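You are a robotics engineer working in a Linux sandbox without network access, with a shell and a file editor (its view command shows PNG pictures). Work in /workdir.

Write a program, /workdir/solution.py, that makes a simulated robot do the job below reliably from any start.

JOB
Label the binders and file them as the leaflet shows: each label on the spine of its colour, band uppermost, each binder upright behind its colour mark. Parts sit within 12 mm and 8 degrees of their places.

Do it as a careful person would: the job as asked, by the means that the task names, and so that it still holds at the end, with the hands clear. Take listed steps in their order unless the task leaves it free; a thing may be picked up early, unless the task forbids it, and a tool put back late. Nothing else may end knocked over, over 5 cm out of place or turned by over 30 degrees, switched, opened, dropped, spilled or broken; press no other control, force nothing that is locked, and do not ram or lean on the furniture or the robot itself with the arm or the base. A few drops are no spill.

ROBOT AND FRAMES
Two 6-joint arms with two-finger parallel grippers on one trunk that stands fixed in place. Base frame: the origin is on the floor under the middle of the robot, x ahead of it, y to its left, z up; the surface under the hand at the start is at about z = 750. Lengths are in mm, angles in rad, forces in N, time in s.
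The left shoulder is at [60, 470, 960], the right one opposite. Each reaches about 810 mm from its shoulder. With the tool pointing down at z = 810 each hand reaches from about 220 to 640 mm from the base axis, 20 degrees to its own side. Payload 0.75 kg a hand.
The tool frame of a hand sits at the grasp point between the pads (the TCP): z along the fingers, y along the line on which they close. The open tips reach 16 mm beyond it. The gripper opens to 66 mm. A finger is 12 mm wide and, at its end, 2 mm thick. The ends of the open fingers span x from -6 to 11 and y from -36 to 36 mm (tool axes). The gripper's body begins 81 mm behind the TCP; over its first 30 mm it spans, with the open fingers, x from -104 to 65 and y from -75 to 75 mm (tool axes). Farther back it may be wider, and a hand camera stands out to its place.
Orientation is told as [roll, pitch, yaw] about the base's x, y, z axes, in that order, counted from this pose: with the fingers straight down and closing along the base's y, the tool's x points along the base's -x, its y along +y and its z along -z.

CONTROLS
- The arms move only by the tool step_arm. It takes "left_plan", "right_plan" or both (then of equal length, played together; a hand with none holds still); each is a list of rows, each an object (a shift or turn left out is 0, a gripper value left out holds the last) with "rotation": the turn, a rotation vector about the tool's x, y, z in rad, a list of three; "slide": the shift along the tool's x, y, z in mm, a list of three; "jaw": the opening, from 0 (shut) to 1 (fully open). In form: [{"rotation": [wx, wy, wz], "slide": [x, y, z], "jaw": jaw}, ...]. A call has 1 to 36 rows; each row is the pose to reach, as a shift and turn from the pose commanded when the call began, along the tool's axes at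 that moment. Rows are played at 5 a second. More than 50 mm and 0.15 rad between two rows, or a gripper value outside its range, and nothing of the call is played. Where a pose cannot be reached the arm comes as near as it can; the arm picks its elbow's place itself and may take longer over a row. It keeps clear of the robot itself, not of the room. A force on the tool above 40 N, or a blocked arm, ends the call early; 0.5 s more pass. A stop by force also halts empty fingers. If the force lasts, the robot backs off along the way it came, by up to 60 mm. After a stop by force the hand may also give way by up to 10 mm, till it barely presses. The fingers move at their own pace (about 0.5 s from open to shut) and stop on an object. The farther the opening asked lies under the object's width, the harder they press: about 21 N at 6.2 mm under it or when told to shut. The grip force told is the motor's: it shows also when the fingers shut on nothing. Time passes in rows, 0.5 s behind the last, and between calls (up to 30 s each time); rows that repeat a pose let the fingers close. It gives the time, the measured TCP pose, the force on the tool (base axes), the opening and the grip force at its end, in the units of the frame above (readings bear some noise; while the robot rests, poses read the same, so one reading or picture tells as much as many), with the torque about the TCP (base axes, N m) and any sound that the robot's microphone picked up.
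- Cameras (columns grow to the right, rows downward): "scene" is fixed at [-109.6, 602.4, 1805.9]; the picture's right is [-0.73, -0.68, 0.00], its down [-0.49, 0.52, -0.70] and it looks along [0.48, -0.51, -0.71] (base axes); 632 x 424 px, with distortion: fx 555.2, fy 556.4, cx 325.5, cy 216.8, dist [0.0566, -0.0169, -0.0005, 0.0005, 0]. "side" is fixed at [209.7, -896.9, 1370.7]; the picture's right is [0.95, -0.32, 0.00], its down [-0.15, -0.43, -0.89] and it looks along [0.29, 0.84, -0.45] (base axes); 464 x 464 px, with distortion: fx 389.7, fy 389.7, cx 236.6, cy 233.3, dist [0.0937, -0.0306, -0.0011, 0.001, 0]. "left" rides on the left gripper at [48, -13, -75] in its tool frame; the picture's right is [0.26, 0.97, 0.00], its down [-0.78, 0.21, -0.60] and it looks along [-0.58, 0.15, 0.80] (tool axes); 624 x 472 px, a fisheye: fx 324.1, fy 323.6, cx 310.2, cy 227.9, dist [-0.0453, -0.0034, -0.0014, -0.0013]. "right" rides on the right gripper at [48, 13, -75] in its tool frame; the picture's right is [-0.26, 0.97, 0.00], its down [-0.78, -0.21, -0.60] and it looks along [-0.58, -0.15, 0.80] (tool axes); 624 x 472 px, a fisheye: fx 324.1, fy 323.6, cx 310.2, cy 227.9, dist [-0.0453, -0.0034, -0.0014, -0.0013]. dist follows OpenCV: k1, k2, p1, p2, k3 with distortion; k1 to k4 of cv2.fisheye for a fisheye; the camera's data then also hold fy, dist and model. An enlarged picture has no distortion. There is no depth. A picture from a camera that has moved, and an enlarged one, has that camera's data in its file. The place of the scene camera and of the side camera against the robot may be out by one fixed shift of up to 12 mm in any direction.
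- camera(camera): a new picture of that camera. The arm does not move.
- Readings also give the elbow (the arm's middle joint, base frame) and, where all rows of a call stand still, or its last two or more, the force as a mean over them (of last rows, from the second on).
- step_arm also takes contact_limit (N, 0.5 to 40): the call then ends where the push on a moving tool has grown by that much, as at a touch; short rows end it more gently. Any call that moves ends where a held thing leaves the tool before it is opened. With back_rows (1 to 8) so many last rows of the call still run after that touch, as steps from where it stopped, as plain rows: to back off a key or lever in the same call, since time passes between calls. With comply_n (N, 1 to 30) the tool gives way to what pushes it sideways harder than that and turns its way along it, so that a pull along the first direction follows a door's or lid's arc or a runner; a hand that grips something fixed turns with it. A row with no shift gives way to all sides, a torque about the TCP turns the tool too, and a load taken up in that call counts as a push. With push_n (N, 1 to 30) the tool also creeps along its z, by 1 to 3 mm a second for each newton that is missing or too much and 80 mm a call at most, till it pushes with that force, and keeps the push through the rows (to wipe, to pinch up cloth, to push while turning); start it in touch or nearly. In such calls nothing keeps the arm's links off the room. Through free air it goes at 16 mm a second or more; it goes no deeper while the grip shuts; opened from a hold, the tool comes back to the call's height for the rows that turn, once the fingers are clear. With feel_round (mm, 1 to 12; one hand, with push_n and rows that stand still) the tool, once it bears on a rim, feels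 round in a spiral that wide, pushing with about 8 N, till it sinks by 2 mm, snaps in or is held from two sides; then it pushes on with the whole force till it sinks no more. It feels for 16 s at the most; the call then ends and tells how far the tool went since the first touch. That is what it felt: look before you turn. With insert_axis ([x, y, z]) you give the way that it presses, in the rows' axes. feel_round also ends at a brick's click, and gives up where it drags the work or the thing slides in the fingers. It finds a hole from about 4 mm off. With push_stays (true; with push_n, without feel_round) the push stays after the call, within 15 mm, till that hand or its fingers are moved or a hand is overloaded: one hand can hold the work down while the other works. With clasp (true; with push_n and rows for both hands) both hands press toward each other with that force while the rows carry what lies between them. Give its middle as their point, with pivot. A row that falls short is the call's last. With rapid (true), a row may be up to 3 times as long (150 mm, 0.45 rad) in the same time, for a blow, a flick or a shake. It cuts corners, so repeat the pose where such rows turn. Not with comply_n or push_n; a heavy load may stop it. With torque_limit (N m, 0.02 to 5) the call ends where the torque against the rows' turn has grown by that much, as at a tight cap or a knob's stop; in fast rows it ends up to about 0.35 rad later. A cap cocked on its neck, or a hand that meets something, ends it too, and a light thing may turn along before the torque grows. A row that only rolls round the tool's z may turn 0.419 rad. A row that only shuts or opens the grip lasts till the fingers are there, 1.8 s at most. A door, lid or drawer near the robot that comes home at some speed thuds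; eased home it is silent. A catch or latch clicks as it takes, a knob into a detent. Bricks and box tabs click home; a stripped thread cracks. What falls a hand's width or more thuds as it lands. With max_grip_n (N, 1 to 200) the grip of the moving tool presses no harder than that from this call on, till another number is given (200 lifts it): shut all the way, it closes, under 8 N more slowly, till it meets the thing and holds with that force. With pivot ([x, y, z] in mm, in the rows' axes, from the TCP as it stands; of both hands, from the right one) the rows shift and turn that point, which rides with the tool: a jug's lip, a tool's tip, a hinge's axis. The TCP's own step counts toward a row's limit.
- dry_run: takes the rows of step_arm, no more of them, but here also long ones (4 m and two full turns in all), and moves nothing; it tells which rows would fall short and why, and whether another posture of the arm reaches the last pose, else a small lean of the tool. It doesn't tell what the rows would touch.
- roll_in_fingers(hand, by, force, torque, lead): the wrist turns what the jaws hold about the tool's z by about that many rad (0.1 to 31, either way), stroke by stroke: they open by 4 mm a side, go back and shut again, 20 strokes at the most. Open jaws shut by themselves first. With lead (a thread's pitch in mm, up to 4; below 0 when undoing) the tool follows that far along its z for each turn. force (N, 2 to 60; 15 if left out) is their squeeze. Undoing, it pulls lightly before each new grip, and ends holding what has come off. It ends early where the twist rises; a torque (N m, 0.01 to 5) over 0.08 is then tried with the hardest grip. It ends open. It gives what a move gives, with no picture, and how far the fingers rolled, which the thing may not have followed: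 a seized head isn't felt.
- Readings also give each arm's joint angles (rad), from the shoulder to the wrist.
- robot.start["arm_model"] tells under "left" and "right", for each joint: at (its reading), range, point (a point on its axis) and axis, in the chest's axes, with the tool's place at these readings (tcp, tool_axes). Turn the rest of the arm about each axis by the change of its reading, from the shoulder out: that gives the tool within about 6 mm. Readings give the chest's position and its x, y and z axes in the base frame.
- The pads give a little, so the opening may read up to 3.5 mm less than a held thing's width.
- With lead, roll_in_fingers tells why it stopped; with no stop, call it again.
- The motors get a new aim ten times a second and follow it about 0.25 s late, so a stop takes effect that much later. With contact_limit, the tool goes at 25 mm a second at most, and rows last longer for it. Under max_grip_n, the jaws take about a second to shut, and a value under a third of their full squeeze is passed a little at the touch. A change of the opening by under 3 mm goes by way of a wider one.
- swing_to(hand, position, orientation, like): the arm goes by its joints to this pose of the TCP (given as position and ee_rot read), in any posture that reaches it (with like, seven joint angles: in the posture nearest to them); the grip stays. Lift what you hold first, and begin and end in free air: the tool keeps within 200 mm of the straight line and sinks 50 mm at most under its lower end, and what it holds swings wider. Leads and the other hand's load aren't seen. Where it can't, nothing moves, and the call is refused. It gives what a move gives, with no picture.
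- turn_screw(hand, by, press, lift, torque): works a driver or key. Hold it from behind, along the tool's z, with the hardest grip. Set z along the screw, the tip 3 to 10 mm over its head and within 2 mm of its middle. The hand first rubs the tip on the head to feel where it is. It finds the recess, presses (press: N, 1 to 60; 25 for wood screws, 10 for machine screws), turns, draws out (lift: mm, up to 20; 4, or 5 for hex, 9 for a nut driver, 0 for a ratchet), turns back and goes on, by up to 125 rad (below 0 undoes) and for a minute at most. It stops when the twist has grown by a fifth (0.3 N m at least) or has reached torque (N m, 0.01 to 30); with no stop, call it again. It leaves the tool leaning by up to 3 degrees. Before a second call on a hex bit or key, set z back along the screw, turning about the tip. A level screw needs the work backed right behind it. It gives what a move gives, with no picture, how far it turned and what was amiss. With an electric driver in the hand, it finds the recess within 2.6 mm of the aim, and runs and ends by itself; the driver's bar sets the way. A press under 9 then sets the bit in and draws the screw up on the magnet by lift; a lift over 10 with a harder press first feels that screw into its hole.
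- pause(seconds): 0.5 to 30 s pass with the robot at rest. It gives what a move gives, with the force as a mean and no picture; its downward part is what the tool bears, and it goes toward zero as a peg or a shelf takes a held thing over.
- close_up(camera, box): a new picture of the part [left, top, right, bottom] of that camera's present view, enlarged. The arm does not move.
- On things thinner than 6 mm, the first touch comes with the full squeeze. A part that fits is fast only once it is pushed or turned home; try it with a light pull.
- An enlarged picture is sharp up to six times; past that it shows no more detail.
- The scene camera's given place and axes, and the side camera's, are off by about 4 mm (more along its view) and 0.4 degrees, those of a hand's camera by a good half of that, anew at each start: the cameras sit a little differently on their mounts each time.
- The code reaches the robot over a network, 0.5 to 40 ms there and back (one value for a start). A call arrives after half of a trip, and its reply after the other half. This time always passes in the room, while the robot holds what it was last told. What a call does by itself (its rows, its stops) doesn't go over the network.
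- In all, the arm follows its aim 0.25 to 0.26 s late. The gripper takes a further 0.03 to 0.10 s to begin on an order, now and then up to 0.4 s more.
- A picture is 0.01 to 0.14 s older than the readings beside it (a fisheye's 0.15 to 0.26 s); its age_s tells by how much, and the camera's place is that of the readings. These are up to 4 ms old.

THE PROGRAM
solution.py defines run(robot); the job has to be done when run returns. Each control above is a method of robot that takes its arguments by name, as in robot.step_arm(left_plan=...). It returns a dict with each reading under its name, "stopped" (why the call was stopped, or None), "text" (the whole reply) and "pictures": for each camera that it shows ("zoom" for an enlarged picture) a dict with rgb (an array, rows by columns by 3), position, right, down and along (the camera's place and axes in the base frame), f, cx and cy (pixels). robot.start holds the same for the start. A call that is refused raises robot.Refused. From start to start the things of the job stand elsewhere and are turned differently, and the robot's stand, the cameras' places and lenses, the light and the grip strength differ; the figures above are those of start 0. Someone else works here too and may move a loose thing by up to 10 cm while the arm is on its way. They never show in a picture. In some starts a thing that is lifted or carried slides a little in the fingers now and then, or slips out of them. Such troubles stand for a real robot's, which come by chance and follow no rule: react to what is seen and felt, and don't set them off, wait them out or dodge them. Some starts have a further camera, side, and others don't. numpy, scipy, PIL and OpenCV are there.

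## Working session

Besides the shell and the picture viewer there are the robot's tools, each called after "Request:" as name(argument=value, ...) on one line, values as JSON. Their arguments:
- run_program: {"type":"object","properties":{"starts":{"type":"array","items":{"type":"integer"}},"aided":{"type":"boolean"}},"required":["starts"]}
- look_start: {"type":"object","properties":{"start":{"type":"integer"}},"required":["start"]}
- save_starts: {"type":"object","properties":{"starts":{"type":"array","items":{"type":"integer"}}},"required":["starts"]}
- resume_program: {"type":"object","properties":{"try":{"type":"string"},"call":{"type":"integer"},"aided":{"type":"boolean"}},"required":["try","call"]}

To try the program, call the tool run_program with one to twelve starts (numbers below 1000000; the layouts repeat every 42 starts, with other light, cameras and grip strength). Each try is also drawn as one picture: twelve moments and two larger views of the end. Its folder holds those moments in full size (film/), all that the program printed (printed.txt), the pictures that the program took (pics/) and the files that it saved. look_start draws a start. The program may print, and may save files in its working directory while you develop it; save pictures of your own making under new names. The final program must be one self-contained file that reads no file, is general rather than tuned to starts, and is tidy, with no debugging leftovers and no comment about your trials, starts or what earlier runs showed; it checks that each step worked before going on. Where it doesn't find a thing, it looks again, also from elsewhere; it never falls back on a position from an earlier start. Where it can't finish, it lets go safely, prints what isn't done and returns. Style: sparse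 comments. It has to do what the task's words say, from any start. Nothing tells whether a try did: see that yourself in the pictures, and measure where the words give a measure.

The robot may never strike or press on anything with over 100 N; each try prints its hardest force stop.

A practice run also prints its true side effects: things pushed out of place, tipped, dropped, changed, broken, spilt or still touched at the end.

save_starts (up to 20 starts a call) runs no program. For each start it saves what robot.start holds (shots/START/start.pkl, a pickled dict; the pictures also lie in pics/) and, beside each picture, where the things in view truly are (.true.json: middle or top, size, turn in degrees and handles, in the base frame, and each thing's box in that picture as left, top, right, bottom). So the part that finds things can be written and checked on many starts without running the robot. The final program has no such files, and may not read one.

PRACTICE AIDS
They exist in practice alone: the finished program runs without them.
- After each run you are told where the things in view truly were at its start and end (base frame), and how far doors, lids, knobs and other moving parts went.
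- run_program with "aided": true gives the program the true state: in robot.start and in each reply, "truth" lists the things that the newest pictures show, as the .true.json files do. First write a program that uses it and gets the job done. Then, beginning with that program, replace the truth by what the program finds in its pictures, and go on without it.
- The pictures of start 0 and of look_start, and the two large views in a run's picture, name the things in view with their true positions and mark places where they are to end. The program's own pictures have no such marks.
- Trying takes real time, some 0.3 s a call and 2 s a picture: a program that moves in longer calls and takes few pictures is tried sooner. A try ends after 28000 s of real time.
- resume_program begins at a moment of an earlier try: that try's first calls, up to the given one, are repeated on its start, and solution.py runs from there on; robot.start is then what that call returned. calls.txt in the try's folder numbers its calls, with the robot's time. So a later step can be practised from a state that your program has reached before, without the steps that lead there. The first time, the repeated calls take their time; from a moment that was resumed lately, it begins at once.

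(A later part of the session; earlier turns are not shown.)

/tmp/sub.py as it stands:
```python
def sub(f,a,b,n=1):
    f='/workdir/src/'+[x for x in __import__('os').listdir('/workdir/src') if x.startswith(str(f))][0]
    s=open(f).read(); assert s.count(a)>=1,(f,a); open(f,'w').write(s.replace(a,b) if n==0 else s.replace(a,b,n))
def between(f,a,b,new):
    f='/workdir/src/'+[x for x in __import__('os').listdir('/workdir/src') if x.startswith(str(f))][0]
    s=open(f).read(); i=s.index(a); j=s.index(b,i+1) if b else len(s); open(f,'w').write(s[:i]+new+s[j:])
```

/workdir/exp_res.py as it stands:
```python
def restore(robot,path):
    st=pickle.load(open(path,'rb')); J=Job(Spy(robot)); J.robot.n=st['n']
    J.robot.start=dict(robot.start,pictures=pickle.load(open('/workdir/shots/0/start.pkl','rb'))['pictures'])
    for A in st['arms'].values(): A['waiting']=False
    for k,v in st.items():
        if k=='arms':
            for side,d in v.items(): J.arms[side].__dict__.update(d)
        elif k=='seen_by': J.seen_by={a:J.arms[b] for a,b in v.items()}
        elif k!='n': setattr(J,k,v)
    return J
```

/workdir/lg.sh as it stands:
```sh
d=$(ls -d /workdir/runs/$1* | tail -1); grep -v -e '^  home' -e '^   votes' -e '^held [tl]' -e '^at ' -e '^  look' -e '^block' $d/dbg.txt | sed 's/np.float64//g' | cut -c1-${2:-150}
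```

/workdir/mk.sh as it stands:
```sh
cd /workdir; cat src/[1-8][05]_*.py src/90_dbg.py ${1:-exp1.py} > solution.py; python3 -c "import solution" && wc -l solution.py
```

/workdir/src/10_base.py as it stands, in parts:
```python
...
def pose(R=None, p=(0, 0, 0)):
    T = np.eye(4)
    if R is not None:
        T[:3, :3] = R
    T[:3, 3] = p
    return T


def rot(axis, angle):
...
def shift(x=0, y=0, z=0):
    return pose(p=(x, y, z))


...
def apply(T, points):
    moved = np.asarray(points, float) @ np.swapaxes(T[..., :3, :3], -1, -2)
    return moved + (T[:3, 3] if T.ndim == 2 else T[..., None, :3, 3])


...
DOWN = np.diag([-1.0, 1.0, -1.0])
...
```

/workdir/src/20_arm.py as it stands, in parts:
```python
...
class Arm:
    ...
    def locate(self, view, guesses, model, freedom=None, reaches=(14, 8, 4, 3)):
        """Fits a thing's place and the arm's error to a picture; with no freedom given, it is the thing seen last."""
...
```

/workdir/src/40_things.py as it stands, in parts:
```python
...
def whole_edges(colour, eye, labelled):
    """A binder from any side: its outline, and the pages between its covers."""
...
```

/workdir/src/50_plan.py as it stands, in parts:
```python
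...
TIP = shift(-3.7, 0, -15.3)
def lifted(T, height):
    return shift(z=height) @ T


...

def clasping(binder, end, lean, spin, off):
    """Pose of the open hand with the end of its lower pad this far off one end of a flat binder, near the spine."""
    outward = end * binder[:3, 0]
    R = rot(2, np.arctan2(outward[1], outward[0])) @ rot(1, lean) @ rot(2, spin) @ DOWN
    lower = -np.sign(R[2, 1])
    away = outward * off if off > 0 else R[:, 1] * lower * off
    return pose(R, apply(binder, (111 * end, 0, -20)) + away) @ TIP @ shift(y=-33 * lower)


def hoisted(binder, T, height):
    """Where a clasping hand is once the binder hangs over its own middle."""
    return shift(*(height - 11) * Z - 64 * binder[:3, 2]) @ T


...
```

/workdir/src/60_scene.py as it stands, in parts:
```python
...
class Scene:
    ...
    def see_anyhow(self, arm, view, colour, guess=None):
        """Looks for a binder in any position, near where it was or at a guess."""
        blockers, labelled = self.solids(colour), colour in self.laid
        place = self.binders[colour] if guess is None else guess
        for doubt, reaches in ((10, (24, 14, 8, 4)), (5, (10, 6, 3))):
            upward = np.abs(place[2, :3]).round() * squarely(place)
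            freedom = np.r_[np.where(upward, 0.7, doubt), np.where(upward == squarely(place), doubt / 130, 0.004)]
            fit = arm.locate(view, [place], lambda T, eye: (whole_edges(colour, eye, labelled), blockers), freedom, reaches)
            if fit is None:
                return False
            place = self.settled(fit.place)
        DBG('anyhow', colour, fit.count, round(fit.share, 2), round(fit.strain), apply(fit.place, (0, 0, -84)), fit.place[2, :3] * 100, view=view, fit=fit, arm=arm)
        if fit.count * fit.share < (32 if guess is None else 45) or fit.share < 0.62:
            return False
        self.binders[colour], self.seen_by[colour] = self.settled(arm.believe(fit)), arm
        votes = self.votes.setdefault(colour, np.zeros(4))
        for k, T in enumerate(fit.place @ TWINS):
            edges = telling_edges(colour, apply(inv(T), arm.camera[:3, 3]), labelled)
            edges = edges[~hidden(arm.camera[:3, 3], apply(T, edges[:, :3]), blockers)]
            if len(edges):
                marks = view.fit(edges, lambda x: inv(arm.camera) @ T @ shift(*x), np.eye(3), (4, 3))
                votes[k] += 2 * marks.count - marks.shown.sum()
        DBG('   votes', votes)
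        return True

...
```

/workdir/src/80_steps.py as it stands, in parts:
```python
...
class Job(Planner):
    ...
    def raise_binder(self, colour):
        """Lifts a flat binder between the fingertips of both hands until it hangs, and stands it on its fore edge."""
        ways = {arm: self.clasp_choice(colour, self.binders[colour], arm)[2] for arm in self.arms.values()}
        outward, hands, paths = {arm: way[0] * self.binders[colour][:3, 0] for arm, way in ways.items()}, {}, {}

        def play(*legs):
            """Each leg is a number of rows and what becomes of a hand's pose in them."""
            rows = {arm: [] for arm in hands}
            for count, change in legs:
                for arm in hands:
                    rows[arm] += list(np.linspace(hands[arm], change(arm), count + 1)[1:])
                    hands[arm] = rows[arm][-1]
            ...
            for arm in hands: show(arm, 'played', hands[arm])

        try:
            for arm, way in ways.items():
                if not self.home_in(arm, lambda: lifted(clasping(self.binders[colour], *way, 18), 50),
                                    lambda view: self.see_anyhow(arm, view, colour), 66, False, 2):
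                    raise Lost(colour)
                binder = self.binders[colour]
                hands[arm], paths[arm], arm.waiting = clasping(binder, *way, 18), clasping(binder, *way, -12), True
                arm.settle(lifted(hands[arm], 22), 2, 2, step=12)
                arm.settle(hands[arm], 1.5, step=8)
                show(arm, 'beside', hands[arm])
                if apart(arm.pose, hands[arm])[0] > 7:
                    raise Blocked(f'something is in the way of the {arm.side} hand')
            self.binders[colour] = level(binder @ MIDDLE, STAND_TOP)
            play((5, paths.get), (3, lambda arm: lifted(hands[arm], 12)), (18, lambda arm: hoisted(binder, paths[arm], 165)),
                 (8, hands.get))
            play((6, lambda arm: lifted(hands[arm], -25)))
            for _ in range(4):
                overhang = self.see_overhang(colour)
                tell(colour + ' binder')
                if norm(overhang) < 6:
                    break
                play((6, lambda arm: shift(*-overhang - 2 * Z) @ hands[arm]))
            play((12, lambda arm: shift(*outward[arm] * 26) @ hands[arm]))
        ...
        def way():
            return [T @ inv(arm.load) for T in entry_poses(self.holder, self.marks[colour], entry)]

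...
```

View /workdir/v/a.png

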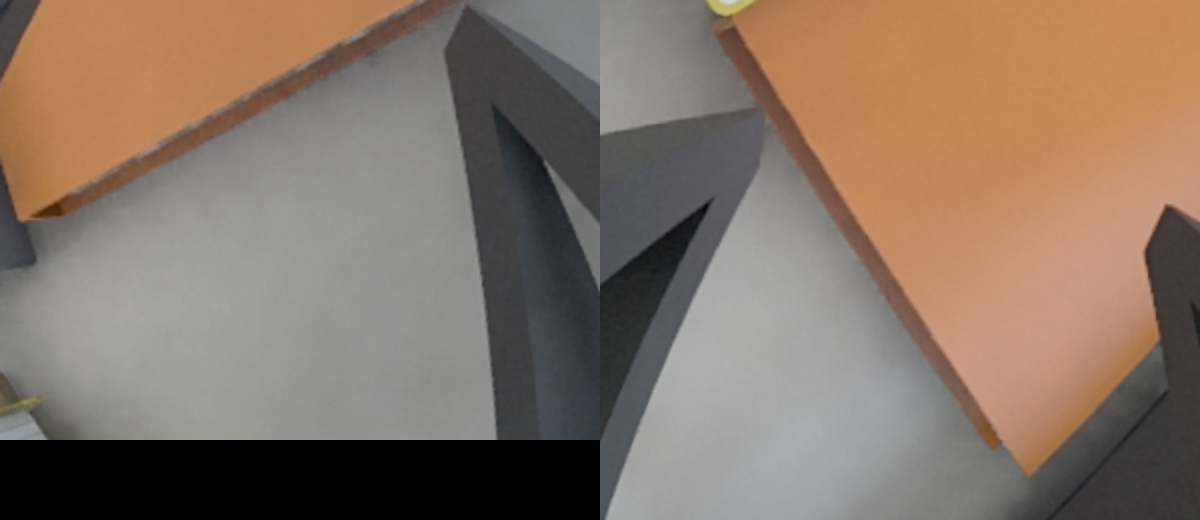

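```bash
cd /workdir; python3 - <<'E'
exec(open('/tmp/sub.py').read())
sub(60,"for doubt, reaches in ((10, (24, 14, 8, 4)), (5, (10, 6, 3))):","for doubt, reaches, others in ((10, (24, 14, 8, 4), ()), (6, (10, 6, 3), (X, -X, Z, -Z))):")
sub(60,"            fit = arm.locate(view, [place], lambda T, eye: (whole_edges(colour, eye, labelled), blockers), freedom, reaches)",
"""            guesses = [place] + [place @ shift(*10 * way) for way in others if not upward @ way]
            fit = arm.locate(view, guesses, lambda T, eye: (whole_edges(colour, eye, labelled), blockers), freedom, reaches)""")
between(50,"def clasping(","def hoisted(",'''def clasping(binder, end, lean, spin, off, squeeze=0):
    """Pose of the open hand with the end of its lower pad this far off one end of a flat binder, near the spine."""
    outward = end * binder[:3, 0]
    R = rot(2, np.arctan2(outward[1], outward[0])) @ rot(1, lean) @ rot(2, spin) @ DOWN
    lower = -np.sign(R[2, 1])
    return pose(R, apply(binder, (111 * end, 0, -20)) + outward * off - 3 * Z) @ TIP @ shift(y=(-33 - squeeze) * lower)


''')
sub(80,"hands[arm], paths[arm], arm.waiting = clasping(binder, *way, 18), clasping(binder, *way, -12), True",
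"hands[arm], arm.waiting = clasping(binder, *way, 18), True\n                touching[arm], pressing[arm] = clasping(binder, *way, -4), clasping(binder, *way, -4, 9)")
sub(80,"outward, hands, paths = {arm: way[0] * self.binders[colour][:3, 0] for arm, way in ways.items()}, {}, {}","outward = {arm: way[0] * self.binders[colour][:3, 0] for arm, way in ways.items()}\n        hands, touching, pressing = {}, {}, {}")
sub(80,"""            play((5, paths.get), (3, lambda arm: lifted(hands[arm], 12)), (18, lambda arm: hoisted(binder, paths[arm], 165)),
                 (8, hands.get))""","""            play((5, touching.get), (3, pressing.get))
            play((3, lambda arm: lifted(hands[arm], 12)), (18, lambda arm: hoisted(binder, pressing[arm], 168)), (8, hands.get))""")
E
bash res.sh "048_start14/step119.pkl 049_start27/step297.pkl 030_start28/dropped.pkl" "take_label file bring stand_upright"
```

```text
2447 solution.py
```

Request:
resume_program(try="049_start27", call=297, aided=true)

```text
start 27: the program ran to its end; ended at 532 s after 25 calls; force stops 0; side effects: none; picture: runs/050_start27/film.png
truly, at the start (base frame, mm): binder holder middle [494.0, -303.0, 845.0], turned -68.0 degrees; red binder middle [491.0, 279.0, 842.0], turned -71.0 degrees; red spine label middle [405.0, 43.0, 810.0], turned -91.0 degrees; blue binder middle [448.0, 404.0, 842.0], turned -71.0 degrees; blue spine label middle [404.0, -65.0, 810.0], turned -91.0 degrees; yellow binder middle [519.0, 196.0, 842.0], turned -71.0 degrees; yellow spine label middle [406.0, 79.0, 810.0], turned -91.0 degrees; green binder middle [462.0, 362.0, 842.0], turned -71.0 degrees; green spine label middle [403.0, -101.0, 810.0], turned -91.0 degrees; purple binder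 middle [505.0, 237.0, 842.0], turned -71.0 degrees; purple spine label middle [405.0, 7.0, 810.0], turned -91.0 degrees; orange binder middle [476.0, 320.0, 842.0], turned -71.0 degrees; orange spine label middle [404.0, -29.0, 810.0], turned -91.0 degrees; label block middle [430.0, -12.0, 780.0], turned -91.0 degrees; slotted sorter middle [483.0, 300.0, 775.0], turned -71.0 degrees; leaflet middle [700.0, 36.0, 889.0], turned -89.0 degrees
truly, at the end (base frame, mm): binder holder middle [499.0, -300.0, 845.0], turned -71.0 degrees; red binder middle [491.0, 279.0, 842.0], turned -71.0 degrees; red spine label middle [405.0, 43.0, 810.0], turned -91.0 degrees; blue binder middle [448.0, 404.0, 842.0], turned -71.0 degrees; blue spine label middle [404.0, -65.0, 810.0], turned -91.0 degrees; yellow binder middle [519.0, 196.0, 842.0], turned -71.0 degrees; yellow spine label middle [406.0, 79.0, 810.0], turned -91.0 degrees; green binder middle [462.0, 362.0, 842.0], turned -71.0 degrees; green spine label middle [403.0, -101.0, 810.0], turned -91.0 degrees; purple binder middle [505.0, 237.0, 842.0], turned -71.0 degrees; purple spine label middle [405.0, 7.0, 810.0], turned -91.0 degrees; orange binder middle [298.0, -33.0, 834.0], turned 179.0 degrees; orange spine label middle [297.0, -71.0, 918.0], turned 178.0 degrees; label block middle [430.0, -12.0, 780.0], turned -91.0 degrees
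reached 322
```

```bash
cd /workdir; bash lg.sh 050 150 | grep -v -e '^   search' | head -50
```

```text
-- step 297 
restand -1 
anyhow orange 104 0.93 1 [296.3 -35.1 761. ] [   0. -100.    0.]  #301
beside l 500.1 [335.7  85.4 784.7] e [-0.1  0.3  0.6] 0.1 F [-2.7  3.3  3.5] o 66.0 0.1   
anyhow orange 121 0.98 1 [293.1 -33.6 760.9] [  -0. -100.    0.]  #307
beside r 507.4 [ 338.6 -144.6  785.2] e [0.1 1.2 0.6] 0.3 F [0.5 0.1 2.2] o 66.0 0.1   
played l 509.6 [340.5  71.  781. ] e [10.4 13.4 -7.2] 2.1 F [ 1.7  5.4 -6. ] o 66.0 0.6   
played r 509.6 [ 342.1 -130.2  783.6] e [  9.3 -12.4  -4.4] 1.7 F [ 1.1 -7.4 -4.1] o 66.0 0.4   
played l 515.9 [275.8  69.7 934.5] e [  9.8  11.9 -10.8] 2.5 F [ 0.5  9.7 -6.1] o 66.0 0.2   
played r 515.9 [ 275.1 -128.5  937.2] e [  6.4 -10.9  -7.8] 2.0 F [ -0.4 -11.   -3.5] o 66.0 0.0   
played l 517.6 [278.4  69.6 916.5] e [12.4 11.8 -3.7] 2.1 F [ 1.1 11.9  7.3] o 66.0 0.6   
played r 517.6 [ 278.7 -129.   917.8] e [  9.9 -11.4  -2.2] 1.6 F [  1.  -12.7  11.1] o 66.0 0.5   
overhang 159 0.95 [297.7 -33.1 838.3] [-1.   1.5]  #315
   true ('orange binder', [298.0, -33.0, 834.0], 179.0, 90) 
played l 522.0 [265.9  84.  918.4] e [-0.2  0.2 -1.8] 0.5 F [ 3.1 -5.6 -1.9] o 66.0 0.1   
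played r 522.0 [ 268.8 -141.9  920.3] e [0.1 1.7 0.3] 0.4 F [ 4.   5.8 -0.5] o 66.0 0.0   
anyhow orange 267 0.97 0 [298.1 -31.9 834. ] [ -0.   0. 100.]  #322
-- step 322 
```

```bash
cd /workdir; for d in runs/0[012]*; do n=$(wc -l < $d/calls.txt); s=$(cat $d/printed.txt $d/dbg.txt 2>/dev/null | grep -i -m1 -e 'slip' -e 'left the tool' | cut -c1-140); [ $n -gt 100 ] && echo "$(basename $d) $n $s"; done | grep -v -e 029_ | awk '{print}' | column -c 200 | head -90
```

```text
bash: runs/002_start1/calls.txt: No such file or directory
bash: column: command not found
bash: [: -gt: unary operator expected
```

```bash
cd /workdir; cat src/70_job.py; cat exp1.py
```

```text
# ------------------------------------------------------------------ choices
# Of hand, grip and place; each gives (room, cost, ...).

class Planner(Scene):

    def exits(self, binder, rim=SPINE):
        """Ways to lift a binder clear of what it stands in."""
        if self.over_holder(binder):
            back, spans = -self.holder[:3, 1], ((98, 92), (84, 142), (14, 209))
        elif self.over_sorter(binder, 60) or in_sorter(binder):
            back, spans = -(binder if in_sorter(binder) else self.sorter)[:3, 0], ((40, 190), (110, 190), (180, 190))
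        else:
            return [np.array([lifted(binder, 45)]) if squarely(binder) else righted(binder, rim)]
        return [np.array([lifted(binder, 58), shift(*back * far + up * Z) @ binder]) for far, up in spans]

    def spine_choice(self, colour, station):
        boxes, binder = self.obstacles((colour,)), self.binders[colour]
        options = []
        for k, way in enumerate(self.exits(binder)):
            for lean in (0.15, 0.3, 0.45, 0.6):
                for arm in (self.left, self.right)[:1 + (binder[1, 3] < 0)]:
                    room = min(comfort(arm, poses @ spine_grip(lean), boxes, 36, fingers=False)
                               for poses in ([binder, *way], [station, lifted(station, 70)]))
                    options.append((room, 0.2 * abs(lean - 0.3) + 0.02 * k, arm, spine_grip(lean), way))
        return best_of(options)

    def label_choice(self, colour, station):
        boxes = self.obstacles((colour,))
        options = []
        for arm in self.arms.values():
            for lean in np.radians([8, 15, 22, 30, 37]):
                source = self.block @ label_place(self.labels[colour]) @ label_grip(lean)
                target = station @ shift(LABEL_ON_SPINE) @ label_grip(lean)
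                room = min(comfort(arm, [source, lifted(source, 45)], boxes + [binder_box(station)], fingers=False),
                           comfort(arm, [target, lifted(target, 50)], boxes))
                options.append((room, 0.3 * abs(lean - 0.3) + 0.02 * (arm is self.left), arm, label_grip(lean)))
        return best_of(options)

    def press_choice(self, colour, station):
        place, boxes = station @ shift(LABEL_ON_SPINE), self.obstacles((colour,))
        return best_of((comfort(self.right, [place @ G, lifted(place @ G, 60)], boxes), 0.1 * apart(self.right.pose, place @ G)[1], G)
                       for G in (grasp((0, 0, 0), 0, flip) @ TIP for flip in (False, True)))

    def tipping_choice(self, colour, binder, rim=TOP):
        boxes, way = self.obstacles((colour,)), tipped(binder, rim)
        room = min(binder_room(T, boxes) for T in (binder, way[-2]))
        return best_of((min(room, comfort(self.right, [backed(binder @ G, 60), binder @ G, *way @ G], boxes, 40)),
                        0.2 * abs((binder @ G)[2, 2] + 0.57) + 0.05 * ((binder @ G)[2, 0] < 0), G)
                       for G in TIPPING_GRIPS[rim, tipping_sense(binder, rim)])

    def station_room(self, colour, station, *more):
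        """How well the work that is left can be done on a binder that stands spine up here."""
        room = 1
        for choice in (self.tipping_choice, *more, *[self.press_choice] * (colour not in self.stuck),
                       *[self.label_choice] * (colour in self.labels)):
            if room > 0:
                room = min(room, choice(colour, station)[0])
        return room

    def station_choice(self, colour):
        places = grid([250, 280, 320], np.arange(-140, 21, 40), STAND_TOP, np.radians([-95, -78, -60]))
        return first_good((self.station_room(colour, flat(*place), self.spine_choice), cost, flat(*place))
                          for cost, place in by_cost(np.hypot(places[:, 0] - 255, places[:, 1] + 60) / 1000, places))

    def badly_placed(self, colour):
        room = self.station_room(colour, self.binders[colour])
        return room < 0.1 and self.station_choice(colour)[0] > room + 0.4

    def filing_choice(self, colour, holder):
        boxes = self.obstacles((colour, 'holder', *self.filed))
        filled = [box(holder, (-112, -90, 0), (112, 90, 213))]
        ways = [np.array(entry_poses(holder, self.marks[colour], entry)) for entry in ENTRIES]
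        clear = []
        for way in ways:
            front = apply(way[:2], BINDER_BALLS[:, :3]).reshape(-1, 3)
            front = front[apply(inv(holder), front)[:, 1] < -100]
            clear.append(gaps(front, 12, boxes[1:]).min() / 25 if len(front) else 1)
        pairs = [(k, G) for k in range(len(ENTRIES)) for G in FILING_GRIPS]
        ahead = apply(inv(np.array([ways[k][0] @ G for k, G in pairs]) @ self.right.mount), [apply(holder, (0, 0, 100))])[:, 0]
        costs = 0.25 * np.maximum(np.arccos(ahead[:, 2] / norm(ahead, axis=1)) - 0.5, 0)
        costs += [0.04 * k + abs(G[2, 3] + 84) / 500 + 0.15 * abs(G[2, 2]) for k, G in pairs]
        return first_good((min(clear[k], comfort(self.right, [*ways[k] @ G, backed(ways[k][-1] @ G, 45)], boxes + filled, fingers=False)),
                           cost, G, ENTRIES[k]) for cost, (k, G) in by_cost(costs, pairs))

    def drag_choice(self, target):
        """How to hold the holder's near wall, to draw it over the table to the target."""
        boxes = self.obstacles(('holder', *self.filed))
        own = holder_boxes(np.eye(4)) + [binder_box(slot_place(self.marks[colour])) for colour in self.filed]
        feet = np.array([(x, y, 30) for x in (-112, 0, 112) for y in (-92, 0, 92)])
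        way = np.array([self.holder] + line_of_poses(self.holder, target, 40, 0.2))
        free = gaps(apply(way, feet), 0, boxes[1:])
        clear = 1 if (free >= np.minimum(np.minimum(free[0], free[-1] if self.home is not None else 15), 15) - 2).all() else -1
        return best_of((min(clear, (gaps(apply(G, HAND_BALLS[:, :3]), HAND_BALLS[:, 3], own).min() + 8) / 25,
                            comfort(self.right, np.concatenate([backed(way[:1] @ G, 55), way @ G, backed(way[-1:] @ G, 55)]), boxes, 24)),
                        0.1 * abs(G[2, 2] + 0.7), G) for G in WALL_GRIPS[self.near_side])

    def pull_choice(self, colours):
        """Where to draw the holder so that the right hand reaches the slots of these colours."""
        axis, straight = self.holder[:3, 0] * self.near_side, (SHOULDER['right'] - self.holder[:3, 3]) * (1, 1, 0)

        def option(far, way):
            target = shift(*way * far / norm(way)) @ self.holder
            room = self.drag_choice(target)[0]
            for colour in colours:
                if room > 0:
                    room = min(room, self.filing_choice(colour, target)[0])
            return room, far / 400, target

        return first_good(option(far, way) for far in range(30, 220, 15) for way in (axis, axis + straight / norm(straight), straight))

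    def top_room(self, colour, place, G):
        return comfort(self.right, [lifted(place @ G, 40), place @ G, backed(place @ G, 60)], self.obstacles((colour,)), 40)

    def upright_choice(self, colour, first):
        """Where to set the binder down upright from the first grip, to take it up with the one for filing."""
        second, entry = self.filing_choice(colour, self.holder)[2:]
        before_slot = self.right.ik(entry_poses(self.holder, self.marks[colour], entry)[0] @ second)
        places = np.array([flat(*place) @ UPRIGHT for place in
                           grid([260, 310, 370], np.arange(-320, -39, 56), UPRIGHT_TOP, np.radians(np.arange(-180, 180, 20)))])
        travel = 1.5 * np.abs(self.right.ik(places @ second) - before_slot).max(1)
        travel += np.abs(self.right.ik(places @ first) - self.right.ik(self.binders[colour] @ first)).max(1)
        boxes = self.obstacles((colour,))
        return first_good((min(binder_room(T, boxes), self.top_room(colour, T, first), self.top_room(colour, T, second)), cost, T)
                          for cost, T in by_cost(travel / 12, places))

    def free_places(self, arm):
        """Where the held binder can be stood on the table, nearest first."""
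        held, boxes = arm.pose @ arm.load, self.obstacles()
        rim = upper_rim(held)
        places = around(level(held @ RIMS[rim], TABLE + DEPTHS[rim]), 280, 35, 1.2, 0.4)
        places = np.array([flat(*place) for place in places]) @ inv(RIMS[rim])
        for _, T in by_cost(np.abs(arm.ik(places @ inv(arm.load)) - arm.q).sum(1), places):
            if binder_room(T, boxes) > 1 and comfort(arm, [lifted(T, 35) @ inv(arm.load), backed(T @ inv(arm.load), 60)], boxes) > 0.4:
                yield T

    def good_places(self, colour, rim):
        """Where a binder can stand with this rim up for its next step."""
        boxes, G = self.obstacles((colour,)), self.filing_choice(colour, self.holder)[2]

        def room(T):
            if rim == SPINE:
                return self.station_room(colour, T)
            if rim == TOP and colour in self.stuck:
                return self.top_room(colour, T, G)
            return self.tipping_choice(colour, T, TOP if rim == FORE else SPINE)[0]

        places = grid([255, 290, 330, 375], np.arange(-300, 40, 40), TABLE + DEPTHS[rim], np.radians(np.arange(-180, 180, 20)))
        places = np.array([flat(*place) for place in places]) @ inv(RIMS[rim])
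        rooms = np.array([room(T) if binder_room(T, boxes) > 0.8 else -1 for T in places])
        return places[rooms > np.clip(0.6 * rooms.max(), 0.1, 0.4)]

    def restand_choice(self, colour):
        """Hand, grip, way up and new place for a binder that cannot be worked on as it is."""
        binder, boxes, snug = self.binders[colour], self.obstacles((colour,)), self.over_holder(self.binders[colour])
        steps_left, opening = (1, 0, 1, 2) if colour in self.stuck else (0, 1, 2, 1), 32 if snug else 38
        holds, costs, places = [], [], {}
        for rim in range(4):
            rise = (binder @ RIMS[rim])[2, 2]
            if rise > 0.3:
                grips, ways = LIFTING_GRIPS[rim], [way for way in self.exits(binder, rim) if binder_room(way[-1], boxes) > -0.3]
            elif rise > -0.3 and standing(binder) and binder_room(tipped(binder, rim)[-2], boxes) > 0.2:
                grips, ways = TIPPING_GRIPS[rim, tipping_sense(binder, rim)], [tipped(binder, rim)]
            else:
                continue
            for G, way, arm in product(grips, ways, self.arms.values()):
                holds.append((arm, rim, G, way))
                costs.append(0.6 * steps_left[rim] + norm((way[-1] @ G - way[-1] @ MIDDLE)[:2, 3]) / 250 + 0.05 * (way[-1] @ G)[2, 2])

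        def option(cost, arm, rim, G, way):
            room = comfort(arm, [backed(binder @ G, 60), binder @ G, *way @ G], boxes, fingers=False)
            if room > 0:
                room = min(room, (finger_gap(binder @ G, opening, boxes) + (12 if snug else 3)) / 12)
            if room > 0 and rim not in places:
                places[rim] = self.good_places(colour, rim)
            if room <= 0 or not len(places[rim]):
                return -9, cost
            q = arm.ik(places[rim] @ G)
            travel = np.abs(q - arm.ik(way[-1] @ G)).max(1) / 12 + 9 * (slack(q) < 0.05)
            at_place, _, place = first_good((comfort(arm, [lifted(T @ G, 35), T @ G, backed(T @ G, 60)], boxes, 44), far, T)
                                            for far, T in islice(by_cost(travel, places[rim]), 12))
            return min(room, at_place) if at_place > 0 else -9, cost, arm, G, opening, way, place

        return first_good(option(cost, *hold) for cost, hold in by_cost(costs, holds))

    def clasp_choice(self, colour, binder, arm):
        """How this hand presses on its end of a flat binder."""
        boxes = self.obstacles((colour,))
        end = np.sign(binder[1, 0] * SHOULDER[arm.side][1])
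        ways = [(end, lean, spin) for lean in (0.65, 0.5, 0.85) for spin in np.radians([70, 110, -70, -110, 50, 130, -50, -130])]

        def room(way):
            T = clasping(binder, *way, 14)
            reach = comfort(arm, [lifted(T, 50), T, hoisted(binder, T, 165)], boxes, 66, fingers=False)
            return reach if reach <= 0 else min(reach, finger_gap(T, 66, boxes[1:]) / 15)

        return first_good((room(way), k / 150, way) for k, way in enumerate(ways))

    def raising_room(self, colour, binder):
        room = min(abs(binder[1, 0]) * 4 - 2, binder_room(binder, self.obstacles((colour,))) + 0.3)
        for arm in self.arms.values():
            if room > 0:
                room = min(room, self.clasp_choice(colour, binder, arm)[0])
        return room

    def raising_distances(self, colour, walls):
        """For each pose of the grid of lying poses, how long the way is to one from which the binder can be raised."""
        face = pose(rot(0, np.copysign(np.pi / 2, self.binders[colour][2, 1]))) @ inv(MIDDLE)
        x, y, yaw = np.moveaxis(np.indices(LYING_COUNTS), 0, -1).reshape(-1, 3).T * LYING_STEPS[:, None] + LYING_FIRST[:, None]
        T = np.tile(np.eye(4), (len(x), 1, 1))
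        T[:, :3, :3], T[:, 0, 3], T[:, 1, 3], T[:, 2, 3] = rot(2, yaw), x, y, TABLE + 11
        T = T @ face
        free, rooms = gaps(apply(T, BINDER_OUTLINE), 0, walls).min(1), np.zeros(len(T))
        for k in np.nonzero((free > 3) & (np.abs(np.sin(yaw)) > 0.8) & (np.abs(x - 340) < 72) & (np.abs(y + 70) < 260))[0]:
            rooms[k] = self.raising_room(colour, T[k])
        left = np.where(rooms > np.clip(0.6 * rooms.max(), 0.1, 0.45), 0, 1e4).reshape(LYING_COUNTS)
        toll = 1 + np.maximum(3 - free, 0).reshape(LYING_COUNTS) / 4
        toll[[0, -1]] = toll[:, [0, -1]] = 60
        for _, axis, sense in product(range(50), range(3), (1, -1)):
            left = np.minimum(left, np.roll(left, sense, axis) + toll * LYING_STEPS[axis] * (1, 1, 220)[axis])
        return left

    def stroke_choice(self, colour):
        """A stroke of the shut fingers that brings a fallen binder nearer to a place where it can be raised."""
        binder, boxes = self.binders[colour], self.obstacles((colour,))
        # A flat binder slides under the labels' ends, and some way under the robot's platform.
        walls = [(shift(-75 * squarely(binder)) @ boxes[1][0], boxes[1][1])] + [(T, half) for T, half in boxes[2:] if half[2] > 5]
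        walls = [(T, half + 500 * np.abs(T[2, :3]).round()) for T, half in walls]
        spots, moves, presses = random_strokes(binder, 5000)
        ways = shoved(binder, spots, moves, np.where(presses, 500, 100))
        ends = ways[:, -1] @ MIDDLE
        cells = (np.c_[ends[:, :2, 3], np.arctan2(ends[:, 1, 0], ends[:, 0, 0])] - LYING_FIRST) / LYING_STEPS
        left = map_coordinates(self.raising_distances(colour, walls), cells.T, order=1, mode='grid-wrap')
        before, free = (gaps(apply(T, BINDER_OUTLINE), 0, walls) for T in (binder, ways))
        costs = (left + 0.05 * norm(moves, axis=1)) / 150 + 60 * (free < np.minimum(before, 3) - 3).any((1, 2))

        def option(cost, k):
            start = spots[k] - 20 * moves[k] / norm(moves[k]) * (not presses[k])
            start[2] = spots[k, 2] if presses[k] else TABLE + 9
            end = np.r_[(spots + moves)[k, :2], start[2]]
            options = []
            for arm, turn, lean in product(self.arms.values(), (0, 0.8, -0.8), (0, 0.3)):
                away = start - SHOULDER[arm.side]
                tool = flat(0, 0, 0, np.arctan2(away[1], away[0]) + turn) @ grasp((0, 0, 0), lean) @ TIP
                path = np.array([shift(*point) @ tool for point in (start + 70 * Z, start, end, end + 50 * Z)])
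                options.append((2 * comfort(arm, path, boxes[1:], 0), cost + 0.03 * abs(turn) + 0.1 * lean,
                                arm, path, presses[k], ways[k, -1]))
            return best_of(options)

        return first_good(option(cost, k) for cost, k in islice(by_cost(costs, range(len(costs))), 400) if cost < 60)


def run(robot):
    S=Job(Spy(robot))
    try:
        S.work(); print('filed',len(S.filed))
    except Exception as e:
        import traceback; DBG(traceback.format_exc()); print('FAILED',repr(e),[f.name for f in traceback.extract_tb(e.__traceback__)][1:])
        robot.pause(seconds=2)
    finally: dump()
```

```bash
cd /workdir; for d in runs/0[012]*; do [ -f $d/calls.txt ] || continue; n=$(wc -l < $d/calls.txt); s=$(cat $d/printed.txt $d/dbg.txt 2>/dev/null | grep -i -m1 -e 'slip' -e 'left the tool' | cut -c1-110); [ $n -gt 100 ] && echo "$(basename $d | sed 's/start//'):$n $s"; done | grep -v -e 029_ | tr '\n' ';'; echo; sed -n '/^def label_place/,/^def /p;/^def field_edges/,/^def /p;/^def label_grip/,/^def /p' src/40_things.py src/50_plan.py; grep -n "^LABEL\|^TIP\|^BANDS" src/*.py; cat src/45_search.py
```

```text
023_16:149 ;024_16:352 <run_path>.Trouble: the right arm was stopped: stopped in row 8 (right hand): the held thing left the tool; th;024_20:106 ;024_7:198 ;025_1:138 ;025_10:124 ;025_2:144 ;025_20:218 ;025_25:358 ;025_3:140 ;025_7:549 ;026_1:320 ;026_10:745 ;026_2:558 ;026_20:820 ;026_25:761 ;026_3:509 ;026_5:802 ;026_7:757 ;027_1:149 ;
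def label_place(k):
    return shift(-25.3, (k - 2.5) * 36.3)


BANDS = np.array([label_place(k) @ shift(24) for k in range(6)])
MARKS = np.array([pose(rot(0, np.pi / 2), ((k - 2.5) * 37, -92, 22)) for k in range(6)])


def field_edges(colour, step=3.0):
def field_edges(colour, step=3.0):
    return outline(-31.8, 15, -7.7, 7.7, LAB[colour] - LAB['white'] - 15 * BRIGHTER, step=step, trim=1.5)


def label_edges(colour):
def label_grip(lean):
    return grasp((-19, 0, -4.5), lean) @ TIP


def tipping_sense(binder, rim):
src/40_things.py:8:LABEL_ON_SPINE = 39.3
src/40_things.py:12:LABEL_CORNERS = np.array([(x, y, 0) for x in (-33, 33) for y in (-9, 9)], float)
src/40_things.py:35:BANDS = np.array([label_place(k) @ shift(24) for k in range(6)])
src/50_plan.py:157:TIP = shift(-3.7, 0, -15.3)
src/50_plan.py:291:TIPPING_GRIPS = {(rim, sense): rim_grips(rim, [-45 * sense], sense * np.array([20, 35, 50]), lambda lean: 28)
# ---------------------------------------------------- search in any position

class Silhouette:
    """Rays of one picture in and round the patches of a binder's colour; signs tell how well each has that colour."""

    def __init__(self, view, camera, colour, blockers, alike=()):
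        likeness = cv2.GaussianBlur(view.likeness(colour), (0, 0), 2)
        patches = cv2.morphologyEx((likeness * view.clear > 0.5).astype('u1'), cv2.MORPH_OPEN, np.ones((9, 9)))
        near = (cv2.distanceTransform(1 - patches, cv2.DIST_L2, 3) < 45) & (view.clear > 0)
        rows, columns = np.nonzero(near)
        picks = np.random.default_rng(0).permutation(len(rows))[:700]
        rows, columns = rows[picks], columns[picks]
        self.eye, self.ways = camera[:3, 3], view.rays(np.c_[columns, rows]) @ camera[:3, :3].T
        self.depths = free_depth(self.eye, self.ways, blockers)
        self.signs = (2 * likeness[rows, columns] - 1) * np.isinf(free_depth(self.eye, self.ways, alike))
        self.seeds = self.ways[(patches[rows, columns] > 0) & (self.signs > 0) & (self.ways[:, 2] < -0.3)]
        self.weight = near.sum() / max(1, len(rows)) / view.lens['f'] ** 2

    def score(self, middles):
        """The area in which binders with these middles would show their colour and do, less that in which they don't."""
        R = middles[:, :3, :3].astype('f4')
        start = ((self.eye - middles[:, None, :3, 3]) @ R).astype('f4')
        ways = self.ways.astype('f4') @ R + np.float32(1e-9)
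        depth, axis = pierce(start, ways, np.float32([111, 11, 84]))
        coloured = (depth < self.depths) & ((axis == 1) | ((axis == 2) & (ways[..., 2] < 0)))
        return self.weight * (coloured @ self.signs)


def half_height(R):
    return np.abs(R[..., 2, :3]) @ (111, 11, 84)


def search_binder(sights, boxes, keep=8):
    """Likely poses of a binder, however it lies, best first."""
    random, n = np.random.default_rng(0), 5000
    sights = [sight for sight in sights if len(sight.seeds) > 15]
    if not sights:
        return []

    def score(T):
        raised = np.minimum(T[:, 2, 3] - half_height(T) - TABLE, 30)
        sunk = np.maximum(-6 - gaps(apply(T @ inv(MIDDLE), BINDER_BALLS[:, :3]), 8, boxes).min(1), 0)
        shown = sum(np.concatenate([sight.score(part) for part in np.array_split(T, len(T) // 500 + 1)]) for sight in sights)
        return shown - np.abs(shown) * (raised / 600 + sunk / 60)

    tilt = np.choose(random.integers(0, 5, n), [0, np.pi / 2, -np.pi / 2, *random.uniform(-np.pi / 2, np.pi / 2, (2, n))])
    spin = random.integers(0, 4, n) * np.pi / 2 + random.normal(size=n) * 0.5 * (random.random(n) < 0.25)
    T = np.tile(np.eye(4), (n, 1, 1))
    T[:, :3, :3] = rot(2, random.uniform(-np.pi, np.pi, n)) @ rot(0, tilt) @ rot(1, spin)
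    heights = TABLE + half_height(T) + random.uniform(0, 220, n) * (random.random(n) < 0.3)
    for k, sight in enumerate(sights):
        part = slice(k, n, len(sights))
        ways = sight.seeds[random.integers(0, len(sight.seeds), (len(T[part]), 2))].sum(1)
        T[part, :3, 3] = sight.eye + ways * ((heights[part] - sight.eye[2]) / ways[:, 2])[:, None]
    scores = score(T)
    for spread, count in zip(0.72 ** np.arange(11), (60, 40, 30, 20, 20, 14, 14, keep, keep, keep, keep)):
        T = T[np.argsort(-scores)[:count]]
        if count == 20:
            T = np.array([T[k] @ S for k in range(5) for S in HALF_TURNS] + list(T[5:]))
        tries = np.repeat(T[:, None], 40, 1)
        noise = random.normal(size=(len(T), 39, 6)) * (random.random((len(T), 39, 6)) < 0.6) * spread
        tries[:, 1:, :3, :3] = Rotation.from_rotvec(0.25 * noise[..., :3].reshape(-1, 3)).as_matrix().reshape(-1, 39, 3, 3) @ T[:, None, :3, :3]
        tries[:, 1:, :3, 3] += 30 * noise[..., 3:]
        tries[..., 2, 3] = np.maximum(tries[..., 2, 3], TABLE + half_height(tries))
        scores = score(tries.reshape(-1, 4, 4)).reshape(len(T), -1)
        T, scores = tries[np.arange(len(T)), scores.argmax(1)], scores.max(1)
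    DBG('   search', *np.sort(-scores * 1000).round())
    return list(T[np.argsort(-scores)] @ inv(MIDDLE))
```

```bash
cd /workdir; bash mk.sh; cp -r src src_v50
```

```text
2418 solution.py
```

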